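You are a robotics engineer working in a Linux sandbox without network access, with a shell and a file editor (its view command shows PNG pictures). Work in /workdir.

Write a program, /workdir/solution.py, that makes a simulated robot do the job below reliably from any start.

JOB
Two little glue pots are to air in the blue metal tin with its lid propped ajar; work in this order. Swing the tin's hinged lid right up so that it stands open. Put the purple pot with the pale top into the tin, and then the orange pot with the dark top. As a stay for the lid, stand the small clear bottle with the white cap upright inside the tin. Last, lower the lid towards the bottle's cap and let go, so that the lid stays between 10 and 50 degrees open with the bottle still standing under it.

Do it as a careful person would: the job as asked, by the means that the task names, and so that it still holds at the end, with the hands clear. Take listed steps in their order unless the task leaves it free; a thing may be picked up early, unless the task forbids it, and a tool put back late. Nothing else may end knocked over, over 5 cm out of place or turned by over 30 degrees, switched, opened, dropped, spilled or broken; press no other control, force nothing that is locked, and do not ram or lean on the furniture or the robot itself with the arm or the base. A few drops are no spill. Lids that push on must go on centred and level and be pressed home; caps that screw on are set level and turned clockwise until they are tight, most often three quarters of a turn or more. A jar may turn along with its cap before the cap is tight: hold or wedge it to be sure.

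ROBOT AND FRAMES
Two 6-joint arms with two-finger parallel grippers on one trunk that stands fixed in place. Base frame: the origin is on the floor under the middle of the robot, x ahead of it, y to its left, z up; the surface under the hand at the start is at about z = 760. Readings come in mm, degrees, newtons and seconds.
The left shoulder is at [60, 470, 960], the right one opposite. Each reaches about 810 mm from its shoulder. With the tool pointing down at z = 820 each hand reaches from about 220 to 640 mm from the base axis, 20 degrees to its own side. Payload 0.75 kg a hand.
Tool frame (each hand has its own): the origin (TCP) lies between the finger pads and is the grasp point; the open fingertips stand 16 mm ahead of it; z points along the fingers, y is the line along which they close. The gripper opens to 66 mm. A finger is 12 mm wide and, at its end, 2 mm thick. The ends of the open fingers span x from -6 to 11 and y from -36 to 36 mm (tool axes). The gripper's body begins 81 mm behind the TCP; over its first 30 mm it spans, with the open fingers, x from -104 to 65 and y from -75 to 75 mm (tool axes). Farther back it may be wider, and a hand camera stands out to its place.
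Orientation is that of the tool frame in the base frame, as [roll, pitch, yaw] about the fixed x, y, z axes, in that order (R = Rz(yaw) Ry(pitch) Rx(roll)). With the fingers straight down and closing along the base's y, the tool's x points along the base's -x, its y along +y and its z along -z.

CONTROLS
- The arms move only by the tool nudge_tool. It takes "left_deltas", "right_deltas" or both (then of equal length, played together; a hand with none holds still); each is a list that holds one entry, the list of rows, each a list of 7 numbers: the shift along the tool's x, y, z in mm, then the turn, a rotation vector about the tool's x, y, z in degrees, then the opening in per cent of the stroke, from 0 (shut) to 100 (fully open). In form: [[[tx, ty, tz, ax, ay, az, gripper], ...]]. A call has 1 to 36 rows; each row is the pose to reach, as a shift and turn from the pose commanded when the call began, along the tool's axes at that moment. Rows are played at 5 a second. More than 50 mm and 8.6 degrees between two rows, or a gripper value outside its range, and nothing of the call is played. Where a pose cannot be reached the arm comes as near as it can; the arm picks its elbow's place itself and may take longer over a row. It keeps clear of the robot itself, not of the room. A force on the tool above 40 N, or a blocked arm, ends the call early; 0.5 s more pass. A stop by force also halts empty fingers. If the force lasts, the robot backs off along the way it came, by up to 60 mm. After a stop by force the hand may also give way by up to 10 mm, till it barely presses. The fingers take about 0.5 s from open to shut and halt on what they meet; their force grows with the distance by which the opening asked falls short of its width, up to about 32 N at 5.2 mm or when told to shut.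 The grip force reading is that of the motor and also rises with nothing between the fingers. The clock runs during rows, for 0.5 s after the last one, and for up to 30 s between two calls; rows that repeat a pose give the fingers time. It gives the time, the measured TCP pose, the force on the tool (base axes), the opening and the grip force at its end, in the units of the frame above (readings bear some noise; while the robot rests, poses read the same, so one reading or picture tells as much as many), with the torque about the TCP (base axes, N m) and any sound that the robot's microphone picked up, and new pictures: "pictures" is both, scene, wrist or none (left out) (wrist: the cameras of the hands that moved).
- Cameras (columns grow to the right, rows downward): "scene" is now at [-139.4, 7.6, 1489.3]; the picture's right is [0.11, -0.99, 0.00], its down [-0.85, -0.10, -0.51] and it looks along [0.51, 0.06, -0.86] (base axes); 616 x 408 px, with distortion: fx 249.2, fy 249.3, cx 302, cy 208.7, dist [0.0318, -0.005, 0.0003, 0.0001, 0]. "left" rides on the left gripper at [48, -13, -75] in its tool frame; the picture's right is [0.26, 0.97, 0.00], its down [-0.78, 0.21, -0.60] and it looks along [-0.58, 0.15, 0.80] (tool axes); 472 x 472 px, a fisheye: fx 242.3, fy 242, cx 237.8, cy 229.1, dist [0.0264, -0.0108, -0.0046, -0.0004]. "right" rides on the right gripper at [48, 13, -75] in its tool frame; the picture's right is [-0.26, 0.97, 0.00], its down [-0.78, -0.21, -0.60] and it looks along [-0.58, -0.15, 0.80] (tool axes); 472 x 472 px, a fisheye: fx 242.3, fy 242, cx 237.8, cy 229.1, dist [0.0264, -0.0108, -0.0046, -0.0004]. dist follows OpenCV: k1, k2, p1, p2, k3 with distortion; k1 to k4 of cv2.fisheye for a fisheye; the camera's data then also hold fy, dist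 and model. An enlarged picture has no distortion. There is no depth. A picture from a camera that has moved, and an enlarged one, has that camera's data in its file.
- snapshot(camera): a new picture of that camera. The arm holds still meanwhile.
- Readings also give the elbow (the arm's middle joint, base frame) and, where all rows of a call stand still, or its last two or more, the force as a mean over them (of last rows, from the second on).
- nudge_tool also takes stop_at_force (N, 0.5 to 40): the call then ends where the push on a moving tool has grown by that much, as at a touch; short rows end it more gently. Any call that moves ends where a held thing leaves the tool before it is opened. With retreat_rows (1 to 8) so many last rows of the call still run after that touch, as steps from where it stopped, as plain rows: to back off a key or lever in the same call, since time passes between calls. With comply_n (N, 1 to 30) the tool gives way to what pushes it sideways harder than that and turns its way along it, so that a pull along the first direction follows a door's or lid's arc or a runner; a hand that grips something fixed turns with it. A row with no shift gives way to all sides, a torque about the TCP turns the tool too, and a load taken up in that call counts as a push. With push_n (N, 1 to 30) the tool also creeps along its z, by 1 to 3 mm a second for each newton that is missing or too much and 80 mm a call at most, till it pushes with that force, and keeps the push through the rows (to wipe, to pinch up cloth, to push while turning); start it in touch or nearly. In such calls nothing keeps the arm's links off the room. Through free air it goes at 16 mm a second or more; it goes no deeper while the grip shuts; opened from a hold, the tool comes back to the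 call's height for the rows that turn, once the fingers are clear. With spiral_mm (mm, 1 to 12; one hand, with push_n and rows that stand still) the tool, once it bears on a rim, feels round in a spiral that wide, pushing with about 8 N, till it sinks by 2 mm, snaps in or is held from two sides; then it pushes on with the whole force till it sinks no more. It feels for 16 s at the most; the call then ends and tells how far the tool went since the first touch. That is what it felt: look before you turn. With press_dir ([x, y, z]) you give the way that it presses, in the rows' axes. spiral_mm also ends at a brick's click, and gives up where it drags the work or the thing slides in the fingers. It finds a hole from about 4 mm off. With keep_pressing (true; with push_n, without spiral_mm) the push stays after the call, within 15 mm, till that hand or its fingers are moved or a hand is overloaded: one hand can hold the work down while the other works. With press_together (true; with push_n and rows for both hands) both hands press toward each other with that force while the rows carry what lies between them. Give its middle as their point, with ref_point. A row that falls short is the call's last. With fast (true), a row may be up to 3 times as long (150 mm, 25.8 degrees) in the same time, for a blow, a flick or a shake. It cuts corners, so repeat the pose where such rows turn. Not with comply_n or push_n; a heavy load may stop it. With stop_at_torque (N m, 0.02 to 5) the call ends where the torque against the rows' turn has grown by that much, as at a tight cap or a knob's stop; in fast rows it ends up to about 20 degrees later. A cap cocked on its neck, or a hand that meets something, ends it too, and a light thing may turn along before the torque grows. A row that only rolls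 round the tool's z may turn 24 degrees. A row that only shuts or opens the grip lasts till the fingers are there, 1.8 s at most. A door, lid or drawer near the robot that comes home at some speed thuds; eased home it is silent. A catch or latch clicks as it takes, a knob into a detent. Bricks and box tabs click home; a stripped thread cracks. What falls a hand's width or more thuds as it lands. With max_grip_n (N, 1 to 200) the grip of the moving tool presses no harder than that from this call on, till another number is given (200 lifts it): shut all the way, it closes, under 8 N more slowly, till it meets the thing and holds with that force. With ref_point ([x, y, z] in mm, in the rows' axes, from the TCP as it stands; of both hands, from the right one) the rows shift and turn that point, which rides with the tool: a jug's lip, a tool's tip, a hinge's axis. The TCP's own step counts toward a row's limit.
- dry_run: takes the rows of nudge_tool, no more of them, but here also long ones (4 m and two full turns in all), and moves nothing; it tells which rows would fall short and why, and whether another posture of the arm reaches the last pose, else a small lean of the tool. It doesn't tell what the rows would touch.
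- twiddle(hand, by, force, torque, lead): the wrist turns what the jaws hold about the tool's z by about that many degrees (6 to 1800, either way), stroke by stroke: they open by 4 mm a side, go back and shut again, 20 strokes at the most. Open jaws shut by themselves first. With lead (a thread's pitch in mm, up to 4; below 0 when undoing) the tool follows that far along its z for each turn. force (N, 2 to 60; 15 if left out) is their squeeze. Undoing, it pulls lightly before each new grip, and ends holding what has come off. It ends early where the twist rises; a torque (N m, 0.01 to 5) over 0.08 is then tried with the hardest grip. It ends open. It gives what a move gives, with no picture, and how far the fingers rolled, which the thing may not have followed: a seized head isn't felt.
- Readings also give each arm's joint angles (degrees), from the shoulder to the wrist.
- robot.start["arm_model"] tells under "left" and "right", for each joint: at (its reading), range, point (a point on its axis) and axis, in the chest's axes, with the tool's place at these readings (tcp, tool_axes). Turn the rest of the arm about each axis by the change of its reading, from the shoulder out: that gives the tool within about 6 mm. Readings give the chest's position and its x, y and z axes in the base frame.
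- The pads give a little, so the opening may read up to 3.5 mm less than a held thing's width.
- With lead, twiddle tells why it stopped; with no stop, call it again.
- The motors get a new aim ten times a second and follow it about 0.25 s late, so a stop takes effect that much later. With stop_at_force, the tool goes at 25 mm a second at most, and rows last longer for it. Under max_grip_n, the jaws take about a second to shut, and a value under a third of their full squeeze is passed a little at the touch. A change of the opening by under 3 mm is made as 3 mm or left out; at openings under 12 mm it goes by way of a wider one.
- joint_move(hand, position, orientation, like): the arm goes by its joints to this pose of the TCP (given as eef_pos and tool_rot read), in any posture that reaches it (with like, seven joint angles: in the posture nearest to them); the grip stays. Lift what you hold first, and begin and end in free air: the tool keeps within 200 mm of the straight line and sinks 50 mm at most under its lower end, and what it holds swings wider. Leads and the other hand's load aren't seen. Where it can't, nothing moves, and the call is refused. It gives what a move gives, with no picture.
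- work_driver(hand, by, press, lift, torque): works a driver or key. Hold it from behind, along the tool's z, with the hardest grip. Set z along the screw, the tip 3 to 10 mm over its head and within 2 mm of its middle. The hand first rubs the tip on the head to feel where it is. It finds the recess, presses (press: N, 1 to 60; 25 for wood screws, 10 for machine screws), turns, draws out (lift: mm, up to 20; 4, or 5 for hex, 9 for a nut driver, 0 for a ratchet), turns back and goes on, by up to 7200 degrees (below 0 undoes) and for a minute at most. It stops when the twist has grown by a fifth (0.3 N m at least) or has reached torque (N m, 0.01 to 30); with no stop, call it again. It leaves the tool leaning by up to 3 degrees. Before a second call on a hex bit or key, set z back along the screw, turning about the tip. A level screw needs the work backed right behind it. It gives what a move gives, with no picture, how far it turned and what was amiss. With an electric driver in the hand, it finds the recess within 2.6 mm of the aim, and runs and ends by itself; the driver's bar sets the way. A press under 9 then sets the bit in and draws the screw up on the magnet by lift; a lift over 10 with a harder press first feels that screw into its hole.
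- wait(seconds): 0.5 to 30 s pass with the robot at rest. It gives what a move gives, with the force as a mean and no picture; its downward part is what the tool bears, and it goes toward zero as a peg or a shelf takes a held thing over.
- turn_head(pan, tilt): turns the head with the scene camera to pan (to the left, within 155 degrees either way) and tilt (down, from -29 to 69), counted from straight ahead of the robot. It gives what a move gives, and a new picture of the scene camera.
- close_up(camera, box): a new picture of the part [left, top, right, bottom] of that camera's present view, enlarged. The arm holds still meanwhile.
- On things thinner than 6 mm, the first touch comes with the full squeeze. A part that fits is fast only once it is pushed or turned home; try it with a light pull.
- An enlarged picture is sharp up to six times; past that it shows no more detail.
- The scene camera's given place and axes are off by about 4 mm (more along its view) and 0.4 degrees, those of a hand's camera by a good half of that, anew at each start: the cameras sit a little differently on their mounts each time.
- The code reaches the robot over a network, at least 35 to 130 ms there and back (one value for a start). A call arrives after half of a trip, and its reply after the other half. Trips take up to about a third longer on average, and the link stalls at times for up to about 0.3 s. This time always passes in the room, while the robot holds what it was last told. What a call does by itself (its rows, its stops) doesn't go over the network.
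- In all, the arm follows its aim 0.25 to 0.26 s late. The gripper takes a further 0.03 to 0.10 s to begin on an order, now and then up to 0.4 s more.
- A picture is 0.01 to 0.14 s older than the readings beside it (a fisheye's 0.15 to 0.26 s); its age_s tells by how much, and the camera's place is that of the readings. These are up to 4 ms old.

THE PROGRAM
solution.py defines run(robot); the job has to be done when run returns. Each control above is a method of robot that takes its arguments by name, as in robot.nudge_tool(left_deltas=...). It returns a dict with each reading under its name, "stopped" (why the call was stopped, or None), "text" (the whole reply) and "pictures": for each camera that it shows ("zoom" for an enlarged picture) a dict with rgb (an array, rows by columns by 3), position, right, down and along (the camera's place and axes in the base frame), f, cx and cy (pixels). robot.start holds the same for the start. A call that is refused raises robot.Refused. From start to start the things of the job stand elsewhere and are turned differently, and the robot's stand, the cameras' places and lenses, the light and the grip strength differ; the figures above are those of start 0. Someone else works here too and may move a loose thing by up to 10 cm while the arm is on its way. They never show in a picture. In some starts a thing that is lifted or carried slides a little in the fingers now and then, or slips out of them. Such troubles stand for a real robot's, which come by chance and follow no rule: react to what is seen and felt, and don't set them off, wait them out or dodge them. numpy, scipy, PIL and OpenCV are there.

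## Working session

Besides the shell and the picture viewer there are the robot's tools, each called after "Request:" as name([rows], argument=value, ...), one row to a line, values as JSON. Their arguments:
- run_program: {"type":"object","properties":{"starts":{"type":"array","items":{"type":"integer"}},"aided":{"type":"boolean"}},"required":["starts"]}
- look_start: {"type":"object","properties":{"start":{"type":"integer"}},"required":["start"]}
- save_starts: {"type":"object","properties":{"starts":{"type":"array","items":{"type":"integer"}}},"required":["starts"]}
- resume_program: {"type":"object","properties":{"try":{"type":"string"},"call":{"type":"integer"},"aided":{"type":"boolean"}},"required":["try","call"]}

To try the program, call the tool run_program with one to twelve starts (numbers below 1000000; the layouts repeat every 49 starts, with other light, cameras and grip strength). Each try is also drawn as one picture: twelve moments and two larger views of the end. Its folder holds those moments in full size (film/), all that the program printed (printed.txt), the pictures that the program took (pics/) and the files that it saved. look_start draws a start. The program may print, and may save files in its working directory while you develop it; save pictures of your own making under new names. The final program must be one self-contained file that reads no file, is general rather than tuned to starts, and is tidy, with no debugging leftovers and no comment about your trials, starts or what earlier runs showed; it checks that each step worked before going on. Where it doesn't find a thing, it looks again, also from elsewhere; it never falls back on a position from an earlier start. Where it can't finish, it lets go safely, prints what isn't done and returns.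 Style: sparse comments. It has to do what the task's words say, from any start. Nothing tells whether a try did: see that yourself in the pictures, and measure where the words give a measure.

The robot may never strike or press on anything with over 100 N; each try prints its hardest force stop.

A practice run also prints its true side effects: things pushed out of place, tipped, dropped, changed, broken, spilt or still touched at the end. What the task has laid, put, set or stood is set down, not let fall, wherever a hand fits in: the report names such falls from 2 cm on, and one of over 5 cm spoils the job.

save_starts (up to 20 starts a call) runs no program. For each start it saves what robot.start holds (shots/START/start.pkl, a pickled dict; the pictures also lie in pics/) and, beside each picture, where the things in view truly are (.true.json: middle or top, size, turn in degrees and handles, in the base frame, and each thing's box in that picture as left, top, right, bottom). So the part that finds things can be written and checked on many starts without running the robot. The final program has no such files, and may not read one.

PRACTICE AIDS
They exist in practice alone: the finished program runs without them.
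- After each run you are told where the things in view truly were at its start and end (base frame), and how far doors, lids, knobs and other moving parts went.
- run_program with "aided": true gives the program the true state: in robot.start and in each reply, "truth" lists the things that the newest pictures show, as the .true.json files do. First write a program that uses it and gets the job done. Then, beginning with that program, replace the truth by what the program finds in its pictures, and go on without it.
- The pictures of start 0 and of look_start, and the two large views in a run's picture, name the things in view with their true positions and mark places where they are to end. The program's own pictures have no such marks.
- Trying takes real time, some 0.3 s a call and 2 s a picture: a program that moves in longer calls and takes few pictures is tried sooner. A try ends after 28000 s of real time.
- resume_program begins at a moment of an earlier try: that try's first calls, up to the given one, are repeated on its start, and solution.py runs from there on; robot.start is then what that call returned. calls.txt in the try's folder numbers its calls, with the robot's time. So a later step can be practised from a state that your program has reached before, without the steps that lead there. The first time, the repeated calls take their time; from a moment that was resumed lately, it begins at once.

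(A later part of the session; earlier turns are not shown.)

```bash
cd /workdir/dev && cat p1_geom.py p3_robot.py
```

```text
"""Air two glue pots in a tin whose lid is propped ajar on a bottle.

Millimetres, degrees and newtons throughout. The world frame is the base frame as the
scene camera sees it; each hand finds its true pose in it from the grain of the bench.
A hand pose is (x, y, z, heading, lean, tilt): the jaws close across the heading, and the
fingers lean from the vertical towards the heading and tilt to its left.
"""
from contextlib import suppress
from copy import copy
from dataclasses import astuple, dataclass, replace
from functools import cache, partial

import cv2
import numpy as np
from scipy.optimize import least_squares
from scipy.sparse import csr_matrix
from scipy.sparse.csgraph import dijkstra
from scipy.spatial import cKDTree
from scipy.spatial.transform import Rotation

BENCH_Z = 760.0
WORK_LOW, WORK_HIGH = np.array([225.0, -620.0]), np.array([570.0, 620.0])

TIN_HALF = np.array([120.0, 85.0])
TIN_FLOOR_Z, TIN_RIM_Z = BENCH_Z + 4, BENCH_Z + 70
HINGE_Y, HINGE_Z = 87.0, BENCH_Z + 71
LID_BOX = np.array([[-120.0, 2, 0], [120, 172, 2]])
TAB_BOX = np.array([[-25.0, 172, 0], [25, 184, 2]])
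LABEL_BOX = np.array([[-30.0, 76, 2], [30, 98, 2]])
TIN_BOX = np.array([[*-TIN_HALF, BENCH_Z], [*TIN_HALF, TIN_RIM_Z]])
LID_OPEN, PROPPED = 105.0, (10.0, 50.0)
THING_RADIUS = 17.0
BOTTLE_PARTS = [(THING_RADIUS, 0.5, 62), (11.5, 85, 99)]
CARRY_LEANS = np.array([-30.0, -15, 0, 10, 20, 28, 35, 42, 55])
TAB_WIDTH, TAB_PINCH, TAB_VIEW = 50.0, (0.0, 183.0, 1.0), 40.0

PINCH_DEPTH, INWARDS = 4.5, 1.0

UPPER_ARM, FOREARM, HAND_LENGTH = np.array([59.55, 0.0, 300.0]), 300.0, 199.7
TOOL_AXES = np.array([[0.0, 0, 1], [0, 1, 0], [-1, 0, 0]])
JOINT_RANGE = np.array([[-120.0, -98, 15, -160, 12, -160], [120, 64, 180, 160, 118, 160]])
REACH, EASY_REACH = 589.0, 560.0
TRAVEL_RADIUS = 9.0
SIGHTING_POSES = [(310, 280, 960, 0, 0), (340, 200, 940, 70, 15), (320, 120, 950, -80, 10),
                  (330, 60, 1020, -30, 35), (350, 170, 940, 120, -15), (300, 250, 930, -120, -10)]
POSE_SCALE = np.array([1, 1, 1, 1.5, 2.5, 2.5])
FOREARM_BALLS = [(0.1, 42), (0.2, 42), (0.3, 42), (0.4, 40), (0.5, 30), (0.6, 28), (0.7, 28), (0.8, 30), (0.9, 42), (1, 50)]
FULL_OPENING, RELEASE_OPENING = 66.0, 48.0
TIP, TIP_HALF_WIDTH, FINGER_TAPER = np.array([3.3, 0.0, 16.0]), 5.1, np.array([-0.29, 0.23])


class Trouble(Exception):
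    """A step that did not work out."""


def turn(axis, degrees):
    """Rotation matrices about the x (0), y (1) or z (2) axis."""
    a = np.radians(degrees)
    i, j = (axis + 1) % 3, (axis + 2) % 3
    R = np.zeros(np.shape(a) + (3, 3))
    R[..., axis, axis] = 1
    R[..., i, i] = R[..., j, j] = np.cos(a)
    R[..., j, i], R[..., i, j] = np.sin(a), -np.sin(a)
    return R


def rigid(R, p):
    T = np.zeros(np.shape(R)[:-2] + (4, 4))
    T[..., :3, :3], T[..., :3, 3], T[..., 3, 3] = R, p, 1
    return T


def from_twist(x):
    return rigid(Rotation.from_rotvec(x[3:6], degrees=True).as_matrix(), x[:3])


def twist_between(A, B):
    """Shift and rotation vector that take A to B, in the outer frame."""
    R = B[..., :3, :3] @ np.swapaxes(A[..., :3, :3], -1, -2)
    spin = Rotation.from_matrix(R).as_rotvec(degrees=True)
    return np.concatenate([B[..., :3, 3] - A[..., :3, 3], spin], -1)


def apply(T, points):
    return np.asarray(points, float) @ np.swapaxes(T[..., :3, :3], -1, -2) + T[..., None, :3, 3]


def norm(v):
    return np.linalg.norm(v, axis=-1)


def wrap(degrees):
    return (degrees + 180) % 360 - 180


def bearing(v):
    return np.degrees(np.arctan2(v[..., 1], v[..., 0]))


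def grid(*axes):
    return np.stack(np.meshgrid(*axes, indexing="ij"), -1).reshape(-1, len(axes))


def tool_frame(pose):
    pose = np.asarray(pose, float)
    R = turn(2, pose[..., 3]) @ turn(1, -pose[..., 4]) @ turn(0, pose[..., 5]) @ np.diag([-1.0, 1, -1])
    return rigid(R, pose[..., :3])


def pose_with(tool_point, at, heading, lean, tilt=0.0):
    """The hand pose that puts a point of the tool at a place."""
    at = np.asarray(at, float)
    pose = np.stack(np.broadcast_arrays(at[..., 0], at[..., 1], at[..., 2], heading, lean, tilt), -1)
    pose[..., :3] -= (tool_frame(pose)[..., :3, :3] @ np.asarray(tool_point)[..., None])[..., 0]
    return pose


def shifted(pose, x=0.0, y=0.0, z=0.0):
    return pose + np.array([x, y, z, 0, 0, 0])


def backed(pose, distance):
    out = np.array(pose, float)
    out[..., :3] -= distance * tool_frame(pose)[..., :3, 2]
    return out


def forward(shoulder, q):
    upper = turn(2, q[..., 0]) @ turn(1, q[..., 1])
    fore = upper @ turn(1, q[..., 2] - 90)
    R = fore @ turn(0, q[..., 3]) @ turn(1, q[..., 4]) @ turn(0, q[..., 5]) @ TOOL_AXES
    return rigid(R, shoulder + upper @ UPPER_ARM + FOREARM * fore[..., 0] + HAND_LENGTH * R[..., 2])


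def weight_levers(joints):
    """The lever of the arm's weight about each joint, in metres."""
    q = joints + 0.01 * np.eye(7, 6)
    T, elbow = forward(np.zeros(3), q), turn(1, q[:, 1]) @ UPPER_ARM
    height = 0.26 * elbow[:, 2] + 0.74 * T[:, 2, 3] - 115 * T[:, 2, 2]
    return (height[:6] - height[6]) / np.radians(10)


def inverse(shoulder, T):
    """Joint angles (elbow up, wrist bent down), elbow and wrist. Out of reach, the arm is straight."""
    wrist = T[..., :3, 3] - HAND_LENGTH * T[..., :3, 2]
    w = wrist - shoulder
    out, span, upper = norm(w[..., :2]), norm(w), norm(UPPER_ARM)
    rise = np.arctan2(w[..., 2], out)
    rise = rise + np.arccos(np.clip((upper**2 + span**2 - FOREARM**2) / (2 * upper * span), -1, 1))
    dip = np.degrees(np.arctan2(upper * np.sin(rise) - w[..., 2], out - upper * np.cos(rise)))
    q0 = bearing(w)
    q1 = np.degrees(np.arctan2(UPPER_ARM[2], UPPER_ARM[0]) - rise)
    M = turn(1, -dip) @ turn(2, -q0) @ T[..., :3, :3] @ TOOL_AXES.T
    q3 = np.degrees(np.arctan2(M[..., 1, 0], -M[..., 2, 0]))
    q4 = np.degrees(np.arccos(np.clip(M[..., 0, 0], -1, 1)))
    q5 = np.degrees(np.arctan2(M[..., 0, 1], M[..., 0, 2]))
    elbow = shoulder + turn(2, q0) @ turn(1, q1) @ UPPER_ARM
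    return np.stack([q0, q1, dip - q1 + 90, q3, q4, q5], -1), elbow, wrist


@dataclass
class Tin:
    """The tin's x runs along the hinge and its y towards it; the lid's y points from hinge to tab."""
    x: float
    y: float
    yaw: float
    angle: float = 0.0

    def body(self):
        return rigid(turn(2, self.yaw), [self.x, self.y, 0])

    def lid(self, angle=None):
        angle = self.angle if angle is None else angle
        return self.body() @ rigid(turn(2, 180) @ turn(0, angle), [0, HINGE_Y, HINGE_Z])

    def is_ajar(self):
        return 3 < self.angle < LID_OPEN - 2

    def local(self, xy):
        return (np.asarray(xy) - [self.x, self.y]) @ turn(2, self.yaw)[:2, :2]

    def outside_by(self, xy):
        return (np.abs(self.local(xy)) - TIN_HALF).max(-1)

    def floor_z(self, xy):
        return TIN_FLOOR_Z if self.outside_by(xy) < 0 else BENCH_Z

    def moved_from(self, before, point):
        """Where a point of the tin has gone since it stood as before."""
        return apply(self.body() @ np.linalg.inv(before.body()), [point])[0]


@dataclass(eq=False)
class Thing:
    """A cylinder with a round top; foot is the middle of its base.

    rim_hue weighs the logarithms of red, green and blue so that a pot's rim stands out.
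    """
    name: str
    height: float
    top_radius: float
    rim_hue: tuple
    grip_height: float
    grip_depth: float
    grip_force: float
    least_score: float
    foot: np.ndarray = None
    placed: bool = False

    @property
    def in_tin(self):
        return self.foot is not None and self.foot[2] > BENCH_Z

    def solid(self, foot=None):
        foot = self.foot if foot is None else foot
        return solid(np.eye(4), foot, foot + [0, 0, self.height], THING_RADIUS)

    def hull(self):
        rim = THING_RADIUS * turn(2, np.arange(0, 360, 30))[..., 0]
        return self.foot + np.r_[rim, rim + [0, 0, self.height]]

    def pose(self, foot, heading, lean):
        return pose_with(TIP - [0, 0, self.grip_depth], foot + [0, 0, self.grip_height], heading, lean)

    def load(self, lean):
        """Balls round the thing in the frame of the tool that holds it."""
        balls = chain((0, 0, 10, 23), (0, 0, self.height - 8, 23))
        into_tool = np.linalg.inv(tool_frame(self.pose(np.zeros(3), 0, lean)))
        return np.c_[apply(into_tool, balls[:, :3]), balls[:, 3]]


def job_things():
    return [Thing("purple pot", 18, 15.4, (0.5, -1, 0.5), 11.5, 7, 18, 0.6),
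            Thing("orange pot", 18, 15.4, (1, -0.75, -0.25), 11.5, 7, 18, 0.6),
            Thing("bottle", 99, 11.2, None, 57, 12, 15, 0.82)]


class Head:
    """The scene camera."""
    SLACK = np.array([5, 5, 8, 0.5, 0.5, 0.5])

    def __init__(self, robot):
        self.robot = robot
        self.error = np.zeros(6)
        self.picture = robot.start["pictures"]["scene"]

    def view(self, picture):
        view = View(picture)
        view.frame = view.frame @ from_twist(self.error)
        return view

    def turn(self, pan, tilt):
        self.picture = self.robot.turn_head(pan=pan, tilt=tilt)["pictures"]["scene"]

    def whole(self):
        return self.view(self.robot.snapshot(camera="scene")["pictures"]["scene"])

    def zoom_picture(self, points):
        view = self.view(self.picture)
        uv = view.project(points).reshape(-1, 2)
        size = np.array(view.clear.shape[::-1])
        half = np.minimum(max((np.ptp(uv, axis=0) / size).max(), 1 / 6), 1) * size / 2
        middle = np.clip((uv.min(0) + uv.max(0)) / 2, half, size - half)
        box = [int(v) for v in np.r_[middle - half, middle + half]]
        return self.robot.close_up(camera="scene", box=box)["pictures"]["zoom"]

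    def zoom(self, points):
        return self.view(self.zoom_picture(points))


def finger_corners(opening, sign):
    """Corners of a convex body round one finger, in the tool's frame."""
    corners = []
    for back, wider in ((0, 0), (60, 10), (75, 0)):
        xs = TIP[0] + TIP_HALF_WIDTH * np.array([-1, 1]) + FINGER_TAPER * back + [0, wider]
        corners.append(grid(xs, sign * (opening / 2 + np.array([0, 2 + min(0.4 * back, 24)])), [TIP[2] - back]))
    return np.concatenate(corners)


def fingertip_outline():
    low, high = TIP[0] - TIP_HALF_WIDTH, TIP[0] + TIP_HALF_WIDTH
    lines = []
    for sign in (-1, 1):
        a, b = (np.array([x, sign * (FULL_OPENING / 2 + 0.4), TIP[2]]) for x in (low, high))
        lines += [line_points(a, b, 1, 1.5),
                  line_points(a, a + 30 * np.array([FINGER_TAPER[0], sign * 0.06, -1]), 2, 1.5),
                  line_points(b, b + 25 * np.array([FINGER_TAPER[1], sign * 0.36, -1]), 2, 1.5)]
    return np.concatenate(lines, 1)


class Hand:
    """One arm, moved by true poses: allows for its joints' offsets, friction and sag."""
    FRICTION = np.array([0.14, 0.48, 0.3, 0.09, 0.22, 0.2])
    LOADED_FRICTION = np.array([0, 1.65, 0.61, 2.5, 1.2, 0])
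    SAG = np.array([0, 3.53, 1.77, 13.3, 7.85, 0])
    SLACK = np.array([1.5, 0.7, 0.7, 3, 3, 3, 2, 2, 2, 0.25, 0.25, 0.25])

    def __init__(self, robot, side):
        self.robot, self.side = robot, side
        self.reading = robot.start
        self.shoulder = np.round(np.add(robot.start["chest position"], robot.start["arm_model"][side]["point"][1]))
        self.mount = np.linalg.inv(self.read_frame()) @ View(robot.start["pictures"][side]).frame
        self.error = np.zeros(12)
        self.sightings, self.bad_poses = [], []
        self.grip = 100.0
        self.pose = self.held_width = None
        self.rest = np.array([300, np.sign(self.shoulder[1]) * 500, 1100, 0, 0, 0])
        self.command, self.play, self.adrift = self.joints, np.zeros(6), False

    def read_frame(self):
        R = Rotation.from_euler("xyz", self.reading[self.side + "_tool_rot"], degrees=True).as_matrix()
        return rigid(R, self.reading[self.side + "_eef_pos"])

    @property
    def joints(self):
        return inverse(self.shoulder, self.read_frame())[0]

    @property
    def opening(self):
        return self.reading[self.side + "_grip_width"]

    @property
    def cut_short(self):
        """Why the last move ended early, if it did."""
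        return self.reading["stopped"] or "out of reach" * ("out of reach" in self.reading["text"])

    def frame(self, joints=None, error=None):
        """Where the tool truly is."""
        joints = self.joints if joints is None else joints
        error = self.error if error is None else error
        return forward(self.shoulder + error[6:9], joints + error[:6])

    def camera(self, joints=None, error=None):
        error = self.error if error is None else error
        twist = from_twist(np.r_[0, 0, 0, error[9:]])
        twist[:3, 3] = TIP - twist[:3, :3] @ TIP
        return self.frame(joints, error) @ twist @ self.mount

    def posture(self, poses):
        """Joint readings, elbow and wrist for true poses."""
        joints, elbow, wrist = inverse(self.shoulder + self.error[6:9], tool_frame(poses))
        return joints - self.error[:6], elbow, wrist

    def is_resting(self):
        return np.allclose(tool_frame(self.pose), tool_frame(self.rest), atol=0.01)

    def miss(self):
        return self.pose[:3] - self.frame()[:3, 3]

    def jump(self, pose):
        """Go to a pose in free air by the joints, which also makes the commanded pose known."""
        self.command, self.pose, self.adrift = self.aim(self.posture(pose)[0]), np.array(pose, float), False
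        frame = forward(self.shoulder, self.command)
        angles = Rotation.from_matrix(frame[:3, :3]).as_euler("xyz", degrees=True)
        self.reading = self.robot.joint_move(hand=self.side, position=frame[:3, 3].tolist(), orientation=angles.tolist())

    def play_rows(self, aims, **options):
        """Command joint aims, adding rows where two lie too far apart."""
        rows, last = [], self.command
        for aim in aims:
            gap = twist_between(*forward(self.shoulder, np.array([last, aim])))
            rows += list(np.linspace(last, aim, 2 + int(max(norm(gap[:3]) / 42, norm(gap[3:]) / 7.5)))[1:])
            last = aim
        for part in np.array_split(rows, -(-len(rows) // 36)):
            steps = np.linalg.inv(forward(self.shoulder, self.command)) @ forward(self.shoulder, part)
            deltas = np.c_[twist_between(np.eye(4), steps), np.full(len(steps), self.grip)]
            self.reading = self.robot.nudge_tool(**{self.side + "_deltas": [deltas.tolist()]}, **options)
            self.command = part[-1]
            if self.cut_short:
                self.play, self.adrift = np.zeros(6), True
                self.command = (self.joints + self.aim(self.joints)) / 2
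                return

    def aim(self, joints):
        """The command that brings the joints to these readings."""
        levers = weight_levers(joints)
        return joints + self.SAG * levers + (self.FRICTION + self.LOADED_FRICTION * np.abs(levers)) * self.play

    def step(self, poses):
        """One call through closely spaced poses. Gives the index of the one it got to."""
        last, aims = self.joints, []
        for wanted in self.posture(poses)[0]:
            self.play = np.clip(self.play + (wanted - last) / 0.06, -1, 1)
            aims.append(self.aim(wanted))
            last = wanted
        self.play_rows(aims + aims[-1:])
        if self.cut_short:
            return norm(twist_between(self.frame(), tool_frame(poses)) * [1, 1, 1, 3, 3, 3]).argmin()
        if self.adrift and not self.held_width:
            self.command, self.adrift = self.aim(self.joints), False
        return len(poses) - 1

    def follow(self, corners, spacing=20.0):
        """Move along a path. A stretched arm reads its own friction as a force, so there a stop is tried again."""
        ahead, stops = polyline(unwound(self.shoulder, [self.pose, *corners]), spacing), 0
        while len(ahead):
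            leeway, reached = 40 if self.adrift else 20, self.step(ahead[:6 if self.adrift else 24])
            self.pose, ahead = ahead[reached], ahead[reached + (not self.cut_short):]
            stops += bool(self.cut_short)
            if self.held_width and (self.opening < self.held_width - 6 or "left the tool" in self.cut_short):
                self.held_width = None
                raise Trouble(f"the {self.side} hand has lost its hold")
            stretched = norm(self.posture(self.pose)[2] - self.shoulder) > EASY_REACH
            if stops > 3 * stretched or norm(self.miss()) > leeway:
                self.adrift = True
                raise Trouble(f"the {self.side} hand is held back")

    def arrive(self, corners, tolerance):
        """Move slowly, and make up for a small miss."""
        self.follow(corners, 3)
        for _ in range(2):
            if 0.6 * tolerance < norm(self.miss()) < 2 * tolerance:
                self.follow([self.pose])
        if norm(self.miss()) > tolerance:
            raise Trouble(f"the {self.side} hand did not get to its place")

    def set_grip(self, opening, **options):
        """Move the jaws and wait till they are there or press on something."""
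        self.grip, self.play = 100 * opening / FULL_OPENING, np.zeros(6)
        aim = self.aim(self.joints)
        for _ in range(3):
            self.play_rows([aim] * 6, **options)
            if abs(self.opening - opening) < 3.5 or self.reading[self.side + "_gripper_force"] > 5 or self.cut_short:
                break

    def grasp(self, width, force):
        self.set_grip(0, max_grip_n=force)
        if not width - 4 < self.opening < width + 2.5:
            raise Trouble(f"the {self.side} hand closed to {self.opening:.0f} mm instead of {width:.0f}")
        self.held_width = width

    def release(self, opening):
        self.held_width = None
        self.set_grip(opening)

    def hulls(self):
        """Corners of convex bodies round the upper arm, the forearm and the hand."""
        _, elbow, wrist = inverse(self.shoulder, self.frame())
        cube = grid(*[[-45, 45]] * 3)
        body = np.r_[grid([-115, 75], [-80, 80], [-HAND_LENGTH, -65]), grid([-15, 20], [-40, 40], [TIP[2] + 15])]
        return np.r_[self.shoulder + cube, elbow + cube], np.r_[elbow + cube, wrist + cube], apply(self.frame(), body)

    def picture(self):
        return self.robot.snapshot(camera=self.side)["pictures"][self.side]

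    def view(self, picture):
        view = View(picture, self.camera())
        for sign in (-1, 1):
            view.hide(apply(self.frame(), finger_corners(self.opening, sign)))
            view.hide(apply(self.frame(), grid([-25, 35], sign * (self.opening / 2 + np.array([0, 45])), [-40, -65])))
        return view

    def find_fingertips(self, pictures):
        """Fix the camera's place on the hand from where the open fingers show."""
        view = View(pictures[0], self.mount)
        image = np.mean([4 * np.log(View(picture).rgb.max(2) + 10) for picture in pictures], 0)
        points, tangents = fingertip_outline()
        shift, _, found = fit_edges(view, lambda _: lambda x: (points - x, tangents), np.zeros(3), 10, (8, 4, 2, 1), image)
        if found.mean() > 0.7:
            self.mount = rigid(view.frame[:3, :3], view.eye + shift)
        return found.mean() > 0.7

    def sight(self, picture, bench):
        """Keep what a picture shows of the bench's grain, and refit the arm's errors."""
        seen = bench.locate(self.view(picture), 16 if len(self.sightings) > 2 else 40)
        if seen is None:
            return False
        rays, points = seen
        tool, here = self.frame(), on_bench(self.camera(), rays)
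        wobbles = np.diag([0.5, 0.5, 0.5, 0.15, 0.15, 0.1])
        J = np.transpose([(on_bench(tool @ from_twist(w) @ np.linalg.inv(tool) @ self.camera(), rays) - here).ravel()
                          for w in wobbles])
        whiten = np.linalg.inv(np.linalg.cholesky(J @ J.T + 0.4**2 * np.eye(len(J))))
        self.sightings.append((self.joints, rays, apply(np.linalg.inv(bench.camera), points), whiten))
        self.error = least_squares(self.misfit, self.error, args=(bench.camera,), x_scale=self.SLACK).x
        return True

    def misfit(self, error, scene_camera):
        parts = [whiten @ (on_bench(self.camera(joints, error), rays) - on_bench(scene_camera, scene_rays)).ravel()
                 for joints, rays, scene_rays, whiten in self.sightings]
        return np.concatenate([*parts, error / self.SLACK])

    def look(self, bench):
        picture = self.picture()
        self.sight(picture, bench)
        return self.view(picture)


def calibrate_scene(head, hands, bench):
    """Fit the scene camera's own error together with those of the arms."""
    given = bench.camera @ np.linalg.inv(from_twist(head.error))

    def misfit(x):
        camera = given @ from_twist(x[:6])
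        return np.concatenate([x[:6] / head.SLACK] + [h.misfit(e, camera) for h, e in zip(hands, x[6:].reshape(-1, 12))])

    x = np.concatenate([head.error] + [hand.error for hand in hands])
    x = least_squares(misfit, x, x_scale=np.concatenate([head.SLACK] + [hand.SLACK for hand in hands])).x
    head.error = x[:6]
    for hand, error in zip(hands, x[6:].reshape(-1, 12)):
        hand.error = error
```

```bash
cd /workdir/dev && cat p4_plan.py
```

```text
def chain(a, b):
    """Balls (x, y, z, radius) that fill a tapering rod."""
    a, b = np.array(a, float), np.array(b, float)
    length, along, balls = norm(b[:3] - a[:3]), 0.0, [a]
    while along < length:
        along += max(balls[-1][3], 3.5)
        balls.append(a + (b - a) * min(along / length, 1))
    return np.array(balls)


@cache
def hand_balls(side, opening):
    """Balls round the hand in the tool's frame, with room for error."""
    camera_y = 15 if side == "right" else -15
    parts = [[(56, camera_y, -82, 20), (35, camera_y, -85, 18), (-85, 0, -118, 39), (-50, 0, -115, 32)],
             chain((-13, -60, -93, 23), (-13, 60, -93, 23)), chain((19, -60, -93, 23), (19, 60, -93, 23)),
             chain((0, 0, -125, 40), (0, 0, -HAND_LENGTH, 42))]
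    for sign in (-1, 1):
        tip, root = sign * (opening / 2 + 1), sign * (opening / 2 + 11.5)
        parts += [chain((-0.3, tip, 14.5, 2), (-7, root, -42, 14)), chain((6.9, tip, 14.5, 2), (12, root, -42, 14)),
                  [(20, root, -46, 15), (-14, root, -56, 16), (3, root, -68, 27)]]
    return np.concatenate(parts)


def solid(frame, low, high, rounding=0.0):
    """A box, grown sideways by rounding: its inverse frame, middle, half size and rounding."""
    low, high = np.array(low, float), np.array(high, float)
    return np.linalg.inv(frame), (low + high) / 2, (high - low) / 2, rounding


def distance_to(points, middle, half, rounding):
    q = np.abs(points - middle) - half
    flat = np.hypot(np.maximum(q[..., 0], 0), np.maximum(q[..., 1], 0)) - rounding
    flat += np.minimum(np.maximum(q[..., 0], q[..., 1]), 0)
    return np.hypot(np.maximum(flat, 0), np.maximum(q[..., 2], 0)) + np.minimum(np.maximum(flat, q[..., 2]), 0)


def room_solids(middle, back):
    """The bench, the robot's deck, and what stands behind the work, which lies about y = middle up to x = back."""
    far = 3000
    boxes = [((-far, -far, 0), (far, far, BENCH_Z)), ((-far, -far, 0), (175, far, BENCH_Z + 85)),
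             ((back, -far, 0), (far, far, BENCH_Z + 40)), ((660, -far, 0), (far, far, BENCH_Z + 130)),
             ((max(back, 545), -far, 0), (far, middle - 290, far)), ((back, middle + 170, 0), (far, far, BENCH_Z + 80))]
    return [solid(np.eye(4), *box) for box in boxes]


def wall_solids(tin):
    walls = []
    for axis, side in grid([0, 1], [0, 1]):
        box = TIN_BOX.copy()
        box[1 - side, axis] = box[side, axis] + (2 - 4 * side)
        walls.append(solid(tin.body(), *box))
    return walls


def lid_solids(tin, angle=None):
    return [solid(tin.lid(angle), *box) for box in (LID_BOX, TAB_BOX)]


def risks(hand, poses, opening, solids, load=None, least_radius=0.0):
    """For each pose, how near it comes to things and to the arm's limits; infinite where it will not do."""
    shape, poses = np.shape(poses)[:-1], np.reshape(poses, (-1, 6))
    joints, elbow, wrist = hand.posture(poses)
    slack, span = np.minimum(joints - JOINT_RANGE[0], JOINT_RANGE[1] - joints), norm(wrist - hand.shoulder)
    risk = np.exp(-np.maximum(slack, 0) / 6).sum(1) + (np.maximum(span - EASY_REACH, 0) / 12) ** 2
    risk[(slack < 0).any(1) | (span > REACH)] = np.inf
    for bad in hand.bad_poses:
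        gap = poses - bad
        gap[:, 3] = wrap(gap[:, 3])
        risk += 2 * np.exp(-(norm(gap * POSE_SCALE / [3, 3, 3, 1, 1, 1]) / 25) ** 2)
    some = np.flatnonzero(np.isfinite(risk))
    balls = hand_balls(hand.side, round(opening))
    balls = balls if load is None else np.concatenate([balls, load])
    shares, thickness = np.transpose(FOREARM_BALLS)
    arm = wrist[some, None] + shares[:, None] * (elbow - wrist)[some, None]
    points = np.concatenate([apply(tool_frame(poses[some]), balls[:, :3]), arm], 1)
    radii = np.maximum(np.r_[balls[:, 3], thickness], least_radius)
    for into, *size in solids:
        gaps = distance_to(apply(into if into.ndim == 2 else into[some], points), *size) - radii
        clear = gaps.min(1) > 0
        near = (np.maximum(gaps, 0) / np.clip(radii / 2 + 3, 4, 12)).min(1)
        risk[some] += np.where(clear, 3 * np.exp(-near), np.inf)
        some, points = some[clear], points[clear]
    return risk.reshape(shape)


def route(hand, start, goal, opening, solids, load=None):
    """Corners of a clear path from start to goal, and its toll. A load keeps its lean and stays low."""
    def risk(poses):
        return risks(hand, poses, opening, solids, load, TRAVEL_RADIUS)

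    path = unwound(hand.shoulder, [start, goal])
    straight = risk(polyline(path, 15))
    if straight.max() < min(max(straight[0], straight[-1]) + 0.5, 20):
        return path, norm((path[1] - path[0]) * POSE_SCALE) * (1 + 1.5 * straight.mean())
    random, rounds = np.random.default_rng(0), 0
    for attempt in range(8):
        spread = np.array([90, 90, 70, 40, 25 * (load is None), 0]) * (0.4 if rounds else 1 + attempt / 5)
        count = 250 if rounds else 700 * (1 + attempt)
        line = polyline(path, 10)
        nodes = line[random.integers(len(line), size=count)] + spread * random.random((count, 1)) * random.normal(size=(count, 6))
        nodes = np.concatenate([path, nodes[risk(nodes) < 8]])
        near = cKDTree(nodes * POSE_SCALE).query(nodes * POSE_SCALE, min(9, len(nodes)))[1]
        pairs = np.r_[np.c_[np.repeat(near[:, 0], near.shape[1]), near.ravel()], grid(*[np.arange(len(path))] * 2)]
        a, b = np.unique(np.sort(pairs[pairs[:, 0] != pairs[:, 1]]), axis=0).T
        lengths = norm((nodes[b] - nodes[a]) * POSE_SCALE)
        counts = (lengths // 18 + 1).astype(int)
        edge = np.repeat(np.arange(len(a)), counts)
        share = (np.arange(len(edge)) - (np.cumsum(counts) - counts)[edge] + 0.5) / counts[edge]
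        poses = nodes[a[edge]] + share[:, None] * (nodes[b] - nodes[a])[edge]
        toll = 1 + 1.5 * risk(poses) + (load is not None) * np.maximum(poses[:, 2] - path[[0, -1], 2].max(), 0) / 30
        cost = np.bincount(edge, toll) * lengths / counts + 5
        free = np.isfinite(cost)
        graph = csr_matrix((cost[free], (a[free], b[free])), shape=(len(nodes),) * 2)
        total, before = dijkstra(graph, False, len(path) - 1, return_predecessors=True)
        if np.isfinite(total[0]):
            order = [0]
            while before[order[-1]] >= 0:
                order.append(before[order[-1]])
            path, least, rounds = nodes[order], total[0], rounds + 1
        if rounds == 3 or (attempt == 2 and not rounds):
            break
    if not rounds:
        raise Trouble(f"no clear way for the {hand.side} hand")
    return path, least


def unwound(shoulder, poses):
    """The same poses with headings that do not wind the wrist up between them."""
    poses = np.array(poses, float)
    outward = bearing(poses[..., :3] - shoulder)
    poses[..., 3] = outward + wrap(poses[..., 3] - outward)
    return poses


def polyline(corners, spacing):
    """Poses after the first corner, through the others, about so many millimetres apart."""
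    steps = np.diff(corners, axis=0)
    along = np.r_[0, np.cumsum(np.maximum(norm(steps[:, :3]), norm(steps[:, 3:]) * 3) + 1e-6)]
    at = np.linspace(0, along[-1], int(along[-1] / spacing) + 2)[1:]
    return np.transpose([np.interp(at, along, column) for column in np.transpose(corners)])


@dataclass
class Swing:
    """A way of moving the lid with the fingertips at the sides of its tab, about which they pivot."""
    hand: Hand
    flip: int
    tilt: float
    angles: np.ndarray = None
    leans: np.ndarray = None
    cost: float = np.inf

    def pinch(self):
        """The point of the tool that goes to the tab."""
        return TIP - [0, 0, PINCH_DEPTH]

    def angle(self, tin):
        """The lid's angle at which the hand now is."""
        point = apply(self.hand.frame(), [self.pinch()])[0]
        return float(bearing(np.array([HINGE_Y - tin.local(point[:2])[1], point[2] - HINGE_Z])))

    def pose(self, tin, angle, lean=None, out=0.0):
        if lean is None:
            order = np.argsort(self.angles)
            lean = np.interp(angle, self.angles[order], self.leans[order])
        at = apply(tin.lid(angle), (TAB_PINCH + np.multiply.outer(out, [0, 1, 0]))[..., None, :])[..., 0, :]
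        return pose_with(self.pinch(), at, tin.yaw + 90 * self.flip, self.flip * lean, self.tilt)

    def way_in(self, tin, angle, lean=None):
        """From the pose for looking at the tab to the pose for pinching it."""
        beside = self.pose(tin, angle, lean, out=10)
        return np.array([backed(beside, TAB_VIEW), backed(beside, TAB_VIEW / 2), beside, self.pose(tin, angle, lean)])

    def arc(self, tin, end, rise):
        """From where the hand is to an angle. Near the top it bears inwards: a pull would lift and drag the tin."""
        start = self.angle(tin)
        angles = np.linspace(start, end, int(abs(end - start) / 2) + 2)
        inwards = INWARDS * np.clip(np.minimum(np.abs(angles - start) / 5, (angles - 30) / 30), 0, 1)
        poses = self.pose(tin, angles, out=-inwards)
        poses[:, 2] += np.linspace(rise, 0, len(poses))
        return poses[1:]

    def plan(self, tin, end, solids):
        """Choose the lean at each angle so that the arm stays clear and moves smoothly."""
        angles = np.linspace(tin.angle, end, int(abs(end - tin.angle) / 5) + 2)
        leans = np.arange(-84.0, 100, 4)
        angle, lean = grid(angles, leans).T
        poses, askew = self.pose(tin, angle, lean), np.abs(lean + angle - 90)
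        solids = solids + wall_solids(tin)

        def plate(angle):
            return [solid(tin.lid(angle), LID_BOX[0], LID_BOX[1] - [0, 5, 0])]

        cost = risks(self.hand, poses, TAB_WIDTH, solids + plate(angle)) + (np.maximum(askew - 60, 0) / 35) ** 2
        cost = np.where(askew > 128, np.inf, cost).reshape(len(angles), -1)
        for k in (0, -1):
            cost[k] += 3 * risks(self.hand, self.way_in(tin, angles[k], leans), FULL_OPENING, solids + plate(angles[k])).max(0)
        joints = self.hand.posture(poses)[0].reshape(len(angles), len(leans), 6)
        total, trail = cost[0], []
        for k in range(1, len(angles)):
            swept = np.abs(joints[k][:, None] - joints[k - 1]).max(-1)
            pivot = (leans[:, None] + angles[k]) - (leans + angles[k - 1])
            options = total + (swept / 14) ** 2 + (pivot / 14) ** 2 + np.where(swept > 28, np.inf, 0)
            trail.append(options.argmin(1))
            total = options.min(1) + cost[k]
        picks = [total.argmin()]
        for back in trail[::-1]:
            picks.append(back[picks[-1]])
        cost = total.min() / len(angles) + (self.tilt / 6) ** 2 + 0.2 * (self.flip * leans[picks].mean() < 0)
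        return replace(self, angles=angles, leans=leans[picks[::-1]], cost=cost)


def plan_swings(hands, tin, end, solids):
    """All the ways there are of taking the lid to an angle, the best first."""
    swings = []
    for hand in hands:
        away = np.sign(tin.local(hand.shoulder[:2])[0])
        swings += [Swing(hand, flip, tilt * away * flip).plan(tin, end, solids) for flip in (1, -1) for tilt in (0, 4, 8)]
    return sorted((swing for swing in swings if np.isfinite(swing.cost)), key=lambda swing: swing.cost)


@dataclass
class Stances:
    """Ways down to a grip on a thing, each with the thing's foot and a cost."""
    feet: np.ndarray
    ways: np.ndarray
    costs: np.ndarray

    def __getitem__(self, index):
        return Stances(self.feet[index], self.ways[index], self.costs[index])

    def leaning(self, lean):
        return self[self.ways[:, 0, 4] == lean]


def stances(hand, thing, feet, solids):
    in_tin = (feet[:, 2] > BENCH_Z).all()
    opening, rise = (RELEASE_OPENING, 85) if in_tin else (FULL_OPENING, 45 + thing.height / 4)
    index, heading, lean = grid(np.arange(len(feet)), np.arange(0, 360, 15), CARRY_LEANS).T
    feet = feet[index.astype(int)]
    poses = unwound(hand.shoulder, thing.pose(feet, heading, lean))
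    risk = risks(hand, poses, opening, solids)
    feet, poses, risk = (part[np.isfinite(risk)] for part in (feet, poses, risk))
    awkward = (poses[:, 4] / 30) ** 2 + (hand.posture(poses)[0][:, 5] / 130) ** 2
    near, options = shifted(poses, z=8), []
    for far in [shifted(near, z=rise)] + [backed(near, rise)] * (not in_tin):
        ways = np.stack([far, (2 * far + near) / 3, (far + 2 * near) / 3, near, poses], 1)
        worst = np.maximum(risks(hand, far, opening, solids, None, TRAVEL_RADIUS), risks(hand, ways[:, 1:3], opening, solids).max(1))
        options.append((feet, ways, np.maximum(risk, worst) + awkward))
    found = Stances(*map(np.concatenate, zip(*options)))
    return found[np.isfinite(found.costs)]


@dataclass
class Carry:
    hand: Hand
    take: Stances
    leave: Stances
    cost: float


def pair_up(hand, takes, leaves):
    """For each lean, the take and the leave that go best together."""
    carries = []
    for lean in CARRY_LEANS:
        a, b = takes.leaning(lean), leaves.leaning(lean)
        total = a.costs[:, None] + b.costs + (np.subtract.outer(a.ways[:, 0, 3], b.ways[:, 0, 3]) / 100) ** 2
        if np.isfinite(total).any():
            i, j = np.unravel_index(total.argmin(), total.shape)
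            carries.append(Carry(hand, a[i], b[j], total[i, j]))
    return carries


def plan_carries(hands, thing, solids, feet):
    """Ways of taking a thing to one of these places, the best first."""
    carries = [carry for hand in hands
               for carry in pair_up(hand, stances(hand, thing, thing.foot[None], solids), stances(hand, thing, feet, solids))]
    return sorted(carries, key=lambda carry: carry.cost)


def plan_relays(hands, thing, solids, later_solids, bench_feet, tin_feet):
    """Ways of moving a thing to where it can be fetched from later. The costs include that second carry."""
    takes = {hand: stances(hand, thing, thing.foot[None], solids) for hand in hands}
    leaves = {hand: stances(hand, thing, tin_feet, later_solids) for hand in hands}
    relays = []
    for foot in bench_feet:
        stops = {hand: stances(hand, thing, foot[None], later_solids) for hand in hands}
        onward = [carry.cost for hand in hands for carry in pair_up(hand, stops[hand], leaves[hand])]
        if onward:
            extra = min(onward) + 3 + norm(foot - thing.foot) / 200
            relays += [replace(c, cost=c.cost + extra) for hand in hands for c in pair_up(hand, takes[hand], stops[hand])]
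    return relays


def viewpoint(hands, target, solids):
    """The hand and pose from which a place is best seen from above."""
    back, heading, lean = grid([170, 220, 270], np.arange(0, 360, 30), [-30, -10, 10, 30]).T
    options = []
    for hand in hands:
        poses = pose_with(np.c_[np.full(len(back), 10), 0 * back, back], target, heading, lean)
        eyes = (tool_frame(poses) @ hand.mount)[:, :3, 3]
        cost = risks(hand, poses, FULL_OPENING, solids, None, 25) + norm(eyes[:, :2] - target[:2]) / 60 + back / 200
        options.append((cost.min(), hand, poses[cost.argmin()]))
    cost, hand, pose = min(options, key=lambda option: option[0])
    return (hand, pose) if np.isfinite(cost) else (None, None)
```

```bash
cd /workdir/dev && cat p5_job.py
```

```text
class Job:
    """Looks, does the first step that is still open, and looks again."""

    def __init__(self, robot):
        self.head = Head(robot)
        self.hands = [Hand(robot, side) for side in ("right", "left")]
        self.things = job_things()
        self.bottle = self.things[-1]
        self.tin = self.bench = self.middle = None
        self.way_out, self.loads, self.moved_aside = {}, {}, []

    def prepare(self):
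        """Map the bench and learn where cameras and fingertips truly are."""
        for hand in self.hands:
            hand.jump(hand.rest)
        self.head.turn(0, 55)
        tiles = [self.head.zoom_picture(grid([215, 505], [y - 170, y + 170], [BENCH_Z])) for y in (-440, -145, 145, 440)]
        self.bench = BenchMap([self.head.view(tile) for tile in tiles])
        for hand in self.hands:
            side, pictures = np.sign(hand.shoulder[1]), []
            for x, y, z, swivel, lean in SIGHTING_POSES:
                heading = bearing(np.array([x, side * y]) - hand.shoulder[:2]) - side * swivel
                hand.follow([(x, side * y, z, heading, lean, 0)], 25)
                pictures.append(hand.picture())
                hand.sight(pictures[-1], self.bench)
            hand.follow([hand.rest], 25)
            if len(hand.sightings) < 3 or not hand.find_fingertips(pictures):
                raise Trouble(f"the {hand.side} hand could not find its bearings")
        calibrate_scene(self.head, self.hands, self.bench)
        self.bench = BenchMap([self.head.view(tile) for tile in tiles])

    def surroundings(self, without=None):
        known = [thing for thing in self.things if thing.foot is not None]
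        back = max([520] + [thing.foot[0] + THING_RADIUS + 8 for thing in known])
        return room_solids(self.middle, back) + [thing.solid() for thing in known if thing is not without]

    def solids(self, without=None, angle=None):
        return wall_solids(self.tin) + lid_solids(self.tin, angle) + self.surroundings(without)

    def travel(self, hand, goal):
        hand.follow(route(hand, hand.pose, goal, FULL_OPENING, self.solids())[0])

    def zoom(self, points):
        view = self.head.zoom(points)
        for hand in self.hands:
            for hull in hand.hulls():
                view.hide(hull)
        return view

    def move_tin(self, tin):
        for thing in self.things:
            if thing.in_tin:
                thing.foot = tin.moved_from(self.tin, thing.foot)
        self.middle = tin.y if self.middle is None else self.middle
        self.tin = tin

    def resting_angle(self):
        """The angle of the lowered lid: shut, or lying on the near edge of the bottle's cap."""
        if not self.bottle.in_tin:
            return 0.0
        out = HINGE_Y - self.tin.local(self.bottle.foot[:2])[1] - self.bottle.top_radius
        return float(np.degrees(np.arctan2(TIN_FLOOR_Z + self.bottle.height - HINGE_Z, out)))

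    def tin_zoom(self, states, margin):
        corners = [apply(states[0].body(), grid(*TIN_BOX.T))] + [apply(tin.lid(), grid(*LID_BOX.T)) for tin in states]
        return self.zoom(np.concatenate(corners)[:, None] + grid([-margin, margin], [-margin, margin], [0]))

    def tin_candidates(self):
        """Views with guesses of the tin in them, the likeliest first."""
        def guesses(view):
            if not self.tin:
                return sum(shut_tin_guesses(view), [])
            return states + [guess for state in states[:3] for guess in shifted_tin_guesses(view, state)]

        if self.tin:
            angles = dict.fromkeys([self.tin.angle, self.resting_angle(), LID_OPEN, 0.0, 91.0, 78.0, 65.0])
            states = [replace(self.tin, angle=angle) for angle in angles]
            yield self.tin_zoom(states, 30), states
            view = self.tin_zoom(states, 120)
            yield view, guesses(view)
        for pair in shut_tin_guesses(self.head.whole()):
            yield self.tin_zoom(pair, 50), pair
        for hand in self.hands:
            if hand.is_resting():
                hand.follow([(340, 0.35 * hand.rest[1], hand.rest[2] + 40, 0, 20, 0)])
                view = hand.look(self.bench)
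                hand.follow([hand.rest])
                yield view, guesses(view)

    def find_tin(self):
        best, most = None, 0.0
        for round, (view, guesses) in enumerate(self.tin_candidates()):
            for guess in guesses:
                tin, score = fit_distant_tin(view, guess)
                if self.tin:
                    change = norm(np.subtract(astuple(tin), astuple(self.tin)))
                    score += 0.06 * (change < 8) - (norm(self.tin.local([tin.x, tin.y])) > 180)
                if score > most and is_tin_place([tin.x, tin.y]):
                    best, most = tin, score
            LOG("scene tin", best, most)
            if most > (0.85 if round == 0 else 0.8):
                break
        if most < 0.72:
            raise Trouble("the tin was not found")
        self.move_tin(best)

    def check_tin(self, hand):
        """Measure the tin afresh from a hand's camera. Gives how much higher it lies than the hand reckons."""
        view = hand.look(self.bench)
        if hand in self.loads:
            balls = self.loads[hand].load(hand.pose[4])
            view.hide(apply(hand.frame(), (balls[:, None, :3] + 0.7 * balls[:, None, 3:] * grid(*[[-1, 1]] * 3)).reshape(-1, 3)))
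        share, tin, rise = fit_near_tin(view, self.tin, hand.frame()[:3, 3])
        LOG("wrist tin", tin, rise, f"all={share:.2f}")
        if share < 0.55:
            raise Trouble("the tin is not where it was")
        self.move_tin(tin)
        return rise

    def spot(self, thing, view, low, high, allowance=0.0):
        """Look for a thing within a rectangle, and note its place."""
        floor_z = self.tin.floor_z((low + high) / 2)
        for score, foot in find_tops(view, thing, np.maximum(low, WORK_LOW), np.minimum(high, WORK_HIGH), floor_z):
            top = foot + [0, 0, thing.height]
            rivals = [other for other in self.things if other is not thing and other.foot is not None]
            taken = any(norm(np.diff(view.project([top, other.foot + [0, 0, other.height]]), axis=0))
                        < 10 * view.pixels_per_mm(top) for other in rivals)
            LOG("spot", thing.name, score, foot, taken)
            if score > thing.least_score - allowance and not taken:
                ray = top - view.eye
                thing.foot = foot + ray * (self.tin.floor_z(foot[:2]) - floor_z) / ray[2]
                thing.foot[2] = round(thing.foot[2])
                return True
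        return False

    def check_thing(self, thing, hand, radius):
        """Measure a thing afresh from a hand's camera."""
        near, view = thing.foot[:2], hand.look(self.bench)
        if thing is self.bottle:
            frame, share = fit_bottle(view, rigid(np.eye(3), thing.foot), [5, 5, 1, 0.01, 0.01, 0.01], (radius / 2 + 2, 3, 1.5))
            LOG("bottle fit", share, frame[:3, 3], thing.foot)
            if share > 0.62:
                thing.foot = np.r_[frame[:2, 3], thing.foot[2]]
                return
        if not self.spot(thing, view, near - radius, near + radius, 0.2):
            thing.foot = None
            raise Trouble(f"the {thing.name} is not where it should be")

    def find_from_head(self, thing):
        places = [] if thing.foot is None else [thing.foot[:2]]
        places += [np.array([400, self.middle + dy]) for dy in sorted((-330, -110, 110, 330), reverse=thing is self.bottle)]
        for place in places:
            low, high = place - [175, 130], place + [175, 130]
            view = self.zoom(grid(*zip(low - 20, high + 20), [BENCH_Z + thing.height]))
            if self.spot(thing, view, low, high) or (thing.foot is not None and self.hidden(thing, view.eye)):
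                return True
        return False

    def hidden(self, thing, eye):
        top = thing.hull()[12:]
        return any(behind_box(box, *(apply(np.linalg.inv(frame), p) for p in ([eye], top))).any()
                   for frame, box in ((self.tin.body(), TIN_BOX), (self.tin.lid(), LID_BOX)))

    def find_from_hands(self, thing):
        """Look into and behind the tin, and then along the bench."""
        thing.foot = None
        for dx, dy in (0, 0), (40, -190), (40, 190), (-170, 0), (0, -350), (0, 350):
            target = np.array([self.tin.x + dx, self.tin.y + dy, BENCH_Z])
            hand, pose = viewpoint(self.hands, target, self.solids())
            if hand and thing.foot is None:
                self.travel(hand, pose)
                self.spot(thing, hand.look(self.bench), target[:2] - 160, target[:2] + 160)
                self.travel(hand, hand.rest)

    def survey(self):
        self.find_tin()
        if self.tin.angle < PROPPED[0] and self.bottle.in_tin:
            self.bottle.foot, self.bottle.placed = None, False
        for thing in self.things:
            if not thing.placed and not self.find_from_head(thing):
                self.find_from_hands(thing)

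    def choose_swing(self, end):
        for swing in plan_swings(self.hands, self.tin, end, self.surroundings())[:6]:
            with suppress(Trouble):
                goal = swing.way_in(self.tin, self.tin.angle)[0]
                return swing, route(swing.hand, swing.hand.pose, goal, FULL_OPENING, self.solids())[0]
        raise Trouble("no hand can move the lid")

    def swing_lid(self, end):
        swing, path = self.choose_swing(end)
        hand, start = swing.hand, self.tin.angle
        LOG("swing", hand.side, swing.flip, swing.tilt, swing.leans[::3], swing.cost)
        hand.follow(path)
        rise = self.check_tin(hand)
        way = shifted(swing.way_in(self.tin, self.tin.angle), z=rise)
        self.way_out[hand] = way[::-1]
        hand.follow(way[:3], 8)
        rise = (rise + self.check_tin(hand)) / 2
        hand.arrive(shifted(swing.way_in(self.tin, self.tin.angle), z=rise)[2:], 3)
        LOG("at tab", hand.miss())
        hand.grasp(TAB_WIDTH, 15)
        try:
            hand.follow(swing.arc(self.tin, end, rise), 7)
            LOG("lid", end, hand.miss(), hand.opening)
        except Trouble:
            if hand.held_width:
                hand.follow(swing.arc(self.tin, start, 0), 7)
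            raise
        finally:
            angle = swing.angle(self.tin)
            self.way_out[hand] = swing.way_in(self.tin, angle)[::-1]
            self.tin = replace(self.tin, angle=LID_OPEN if angle > 100 else angle if angle > 65 else self.resting_angle())

    def tin_feet(self, thing):
        """Free places on the tin's floor; those for the bottle give a safe angle of the lid."""
        ys = np.arange(-54, 19 if thing is self.bottle else 55, 18)
        return self.free(thing, apply(self.tin.body(), grid(np.arange(-90, 91, 22.5), ys, [TIN_FLOOR_Z])), 48)

    def bench_feet(self, thing):
        feet = grid(np.arange(275, 480, 40), self.middle + np.arange(-300, 301, 40), [BENCH_Z])
        by_tab = norm((feet - apply(self.tin.lid(0), [TAB_PINCH]))[:, :2]) < 70 + thing.height * (self.tin.angle < 90)
        return self.free(thing, feet[(self.tin.outside_by(feet[:, :2]) > 45) & self.bench.is_bare(feet) & ~by_tab], 70)

    def free(self, thing, feet, gap):
        others = [other.foot for other in self.things if other is not thing and other.foot is not None]
        return feet[np.all([norm(feet - foot) > gap for foot in others + [np.zeros(3)]], 0)]

    def carries(self, thing):
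        """Ways of getting a thing into the open tin, if need be by way of the bench, the best first."""
        solids, feet = self.solids(thing, LID_OPEN), self.tin_feet(thing)
        if thing is not self.bottle and self.bottle.foot is not None:
            later = plan_carries(self.hands, self.bottle, self.solids(self.bottle, LID_OPEN), self.tin_feet(self.bottle))
            kept = later[0].leave.feet if later else apply(self.tin.body(), [(0, -18, TIN_FLOOR_Z)])
            feet = feet[norm(feet - kept) > 48]
        carries = plan_carries(self.hands, thing, solids, feet)
        if not carries or carries[0].cost > 9:
            carries += plan_relays(self.hands, thing, self.solids(thing), solids, self.bench_feet(thing), feet)
        return sorted(carries, key=lambda carry: carry.cost)

    def carry(self, thing, carries):
        """Make the best of these carries that has clear ways."""
        best, least = None, np.inf
        for carry in carries[:8]:
            if carry.cost + 1 < least:
                with suppress(Trouble):
                    hand, over_take = carry.hand, carry.take.ways[0]
                    there, _ = route(hand, hand.pose, over_take, FULL_OPENING, self.solids())
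                    onward, toll = route(hand, over_take, carry.leave.ways[0], 2 * THING_RADIUS, self.solids(thing), thing.load(over_take[4]))
                    if carry.cost + toll / 300 < least:
                        best, least = (carry, there, onward), carry.cost + toll / 300
        if best is None:
            raise Trouble(f"no hand can move the {thing.name}")
        carry, there, onward = best
        LOG("carry", thing.name, carry.hand.side, carry.cost, carry.take.ways[-1], carry.leave.ways[-1], len(onward), onward[:, 2].max())
        carry.hand.follow(there)
        self.pick_up(carry.hand, thing, carry.take)
        self.set_down(carry.hand, onward, carry.leave)

    def put_in(self, thing):
        if thing.foot is None:
            raise Trouble(f"the {thing.name} was not found")
        self.carry(thing, self.carries(thing))

    def open_lid(self):
        """Swing the lid up; but first move what would then be hard to reach."""
        for thing in self.things:
            if thing.foot is not None and not thing.in_tin and thing not in self.moved_aside:
                carries = self.carries(thing)
                if carries and carries[0].leave.feet[2] == BENCH_Z:
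                    self.moved_aside.append(thing)
                    return self.carry(thing, [carry for carry in carries if carry.leave.feet[2] == BENCH_Z])
        self.swing_lid(LID_OPEN - 1)

    def pick_up(self, hand, thing, take):
        self.check_thing(thing, hand, 12)
        way = shifted(take.ways, *(thing.foot - take.feet))
        self.way_out[hand] = way[::-1]
        if thing.in_tin:
            hand.release(RELEASE_OPENING)
        hand.follow(way[:-1], 10)
        self.check_thing(thing, hand, 6)
        way = shifted(take.ways, *(thing.foot - take.feet))
        hand.arrive(way[-2:], 3.5)
        LOG("at thing", hand.miss())
        hand.grasp(2 * THING_RADIUS, thing.grip_force)
        LOG("width", hand.opening)
        self.loads[hand], thing.foot, thing.placed = thing, None, False
        hand.follow(way[-2::-1], 8)
        del self.way_out[hand]

    def set_down(self, hand, path, leave):
        thing, foot = self.loads[hand], leave.feet
        hand.follow(path, 15)
        if foot[2] > BENCH_Z:
            before = self.tin
            self.check_tin(hand)
            foot = self.tin.moved_from(before, foot)
        way = shifted(leave.ways, *(foot - leave.feet))
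        self.way_out[hand] = way[::-1]
        hand.follow(way[:-1], 10)
        hand.follow([shifted(way[-1], z=-1)], 3)
        LOG("at floor", hand.miss(), hand.opening)
        hand.release(RELEASE_OPENING)
        thing.foot = foot
        self.back_out(hand)
        self.check_thing(thing, hand, 15)
        thing.placed = thing.in_tin

    def put_aside(self, hand):
        """Set down on the bench what a hand still holds."""
        with suppress(Trouble):
            self.find_tin()
        thing, lean = self.loads[hand], hand.pose[4]
        leaves = stances(hand, thing, self.bench_feet(thing), self.solids()).leaning(lean)
        for k in np.argsort(leaves.costs + norm((leaves.ways[:, 0] - hand.pose) * POSE_SCALE) / 100)[:1]:
            path, _ = route(hand, hand.pose, leaves[k].ways[0], 2 * THING_RADIUS, self.solids(), thing.load(lean))
            self.set_down(hand, path, leaves[k])

    def back_out(self, hand):
        """Leave the way the hand came in. It lets go of the lid, but not of a thing."""
        if not (hand.held_width and hand in self.loads):
            self.loads.pop(hand, None)
            if hand.grip < 50:
                hand.release(FULL_OPENING if hand.opening > 42 else RELEASE_OPENING)
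        way = self.way_out.pop(hand, [])
        if len(way):
            hand.follow(way[norm(way[:, :3] - hand.frame()[:3, 3]).argmin():], 8)
        if hand.grip < 100 and hand not in self.loads:
            hand.release(FULL_OPENING)

    def clear_hands(self):
        for hand in self.hands:
            self.back_out(hand)
            if hand in self.loads:
                self.put_aside(hand)
            if not hand.is_resting():
                self.travel(hand, hand.rest)
                hand.jump(hand.rest)

    def left_to_do(self):
        waiting = [thing for thing in self.things if not thing.placed]
        if not waiting and PROPPED[0] < self.tin.angle < PROPPED[1]:
            return []
        steps = [(f"put the {thing.name} into the tin", partial(self.put_in, thing)) for thing in waiting]
        if not self.tin or (self.tin.angle < 95 and (waiting or self.tin.angle < 65)):
            steps.insert(0, ("open the lid", self.open_lid))
        return steps + [("lower the lid onto the bottle", lambda: self.swing_lid(self.resting_angle() + 0.8))]

    def work(self):
        self.prepare()
        for _ in range(18):
            try:
                self.clear_hands()
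                self.survey()
                steps = self.left_to_do()
                if not steps:
                    return
                LOG("NEXT", steps[0][0])
                steps[0][1]()
            except Trouble as trouble:
                print("Trouble:", trouble)
                for hand in self.hands:
                    hand.bad_poses += [hand.pose] * (not hand.is_resting())
        self.clear_hands()


def run(robot):
    job = Job(robot)
    job.work()
    print("Not done:", [name for name, _ in job.left_to_do()])
```

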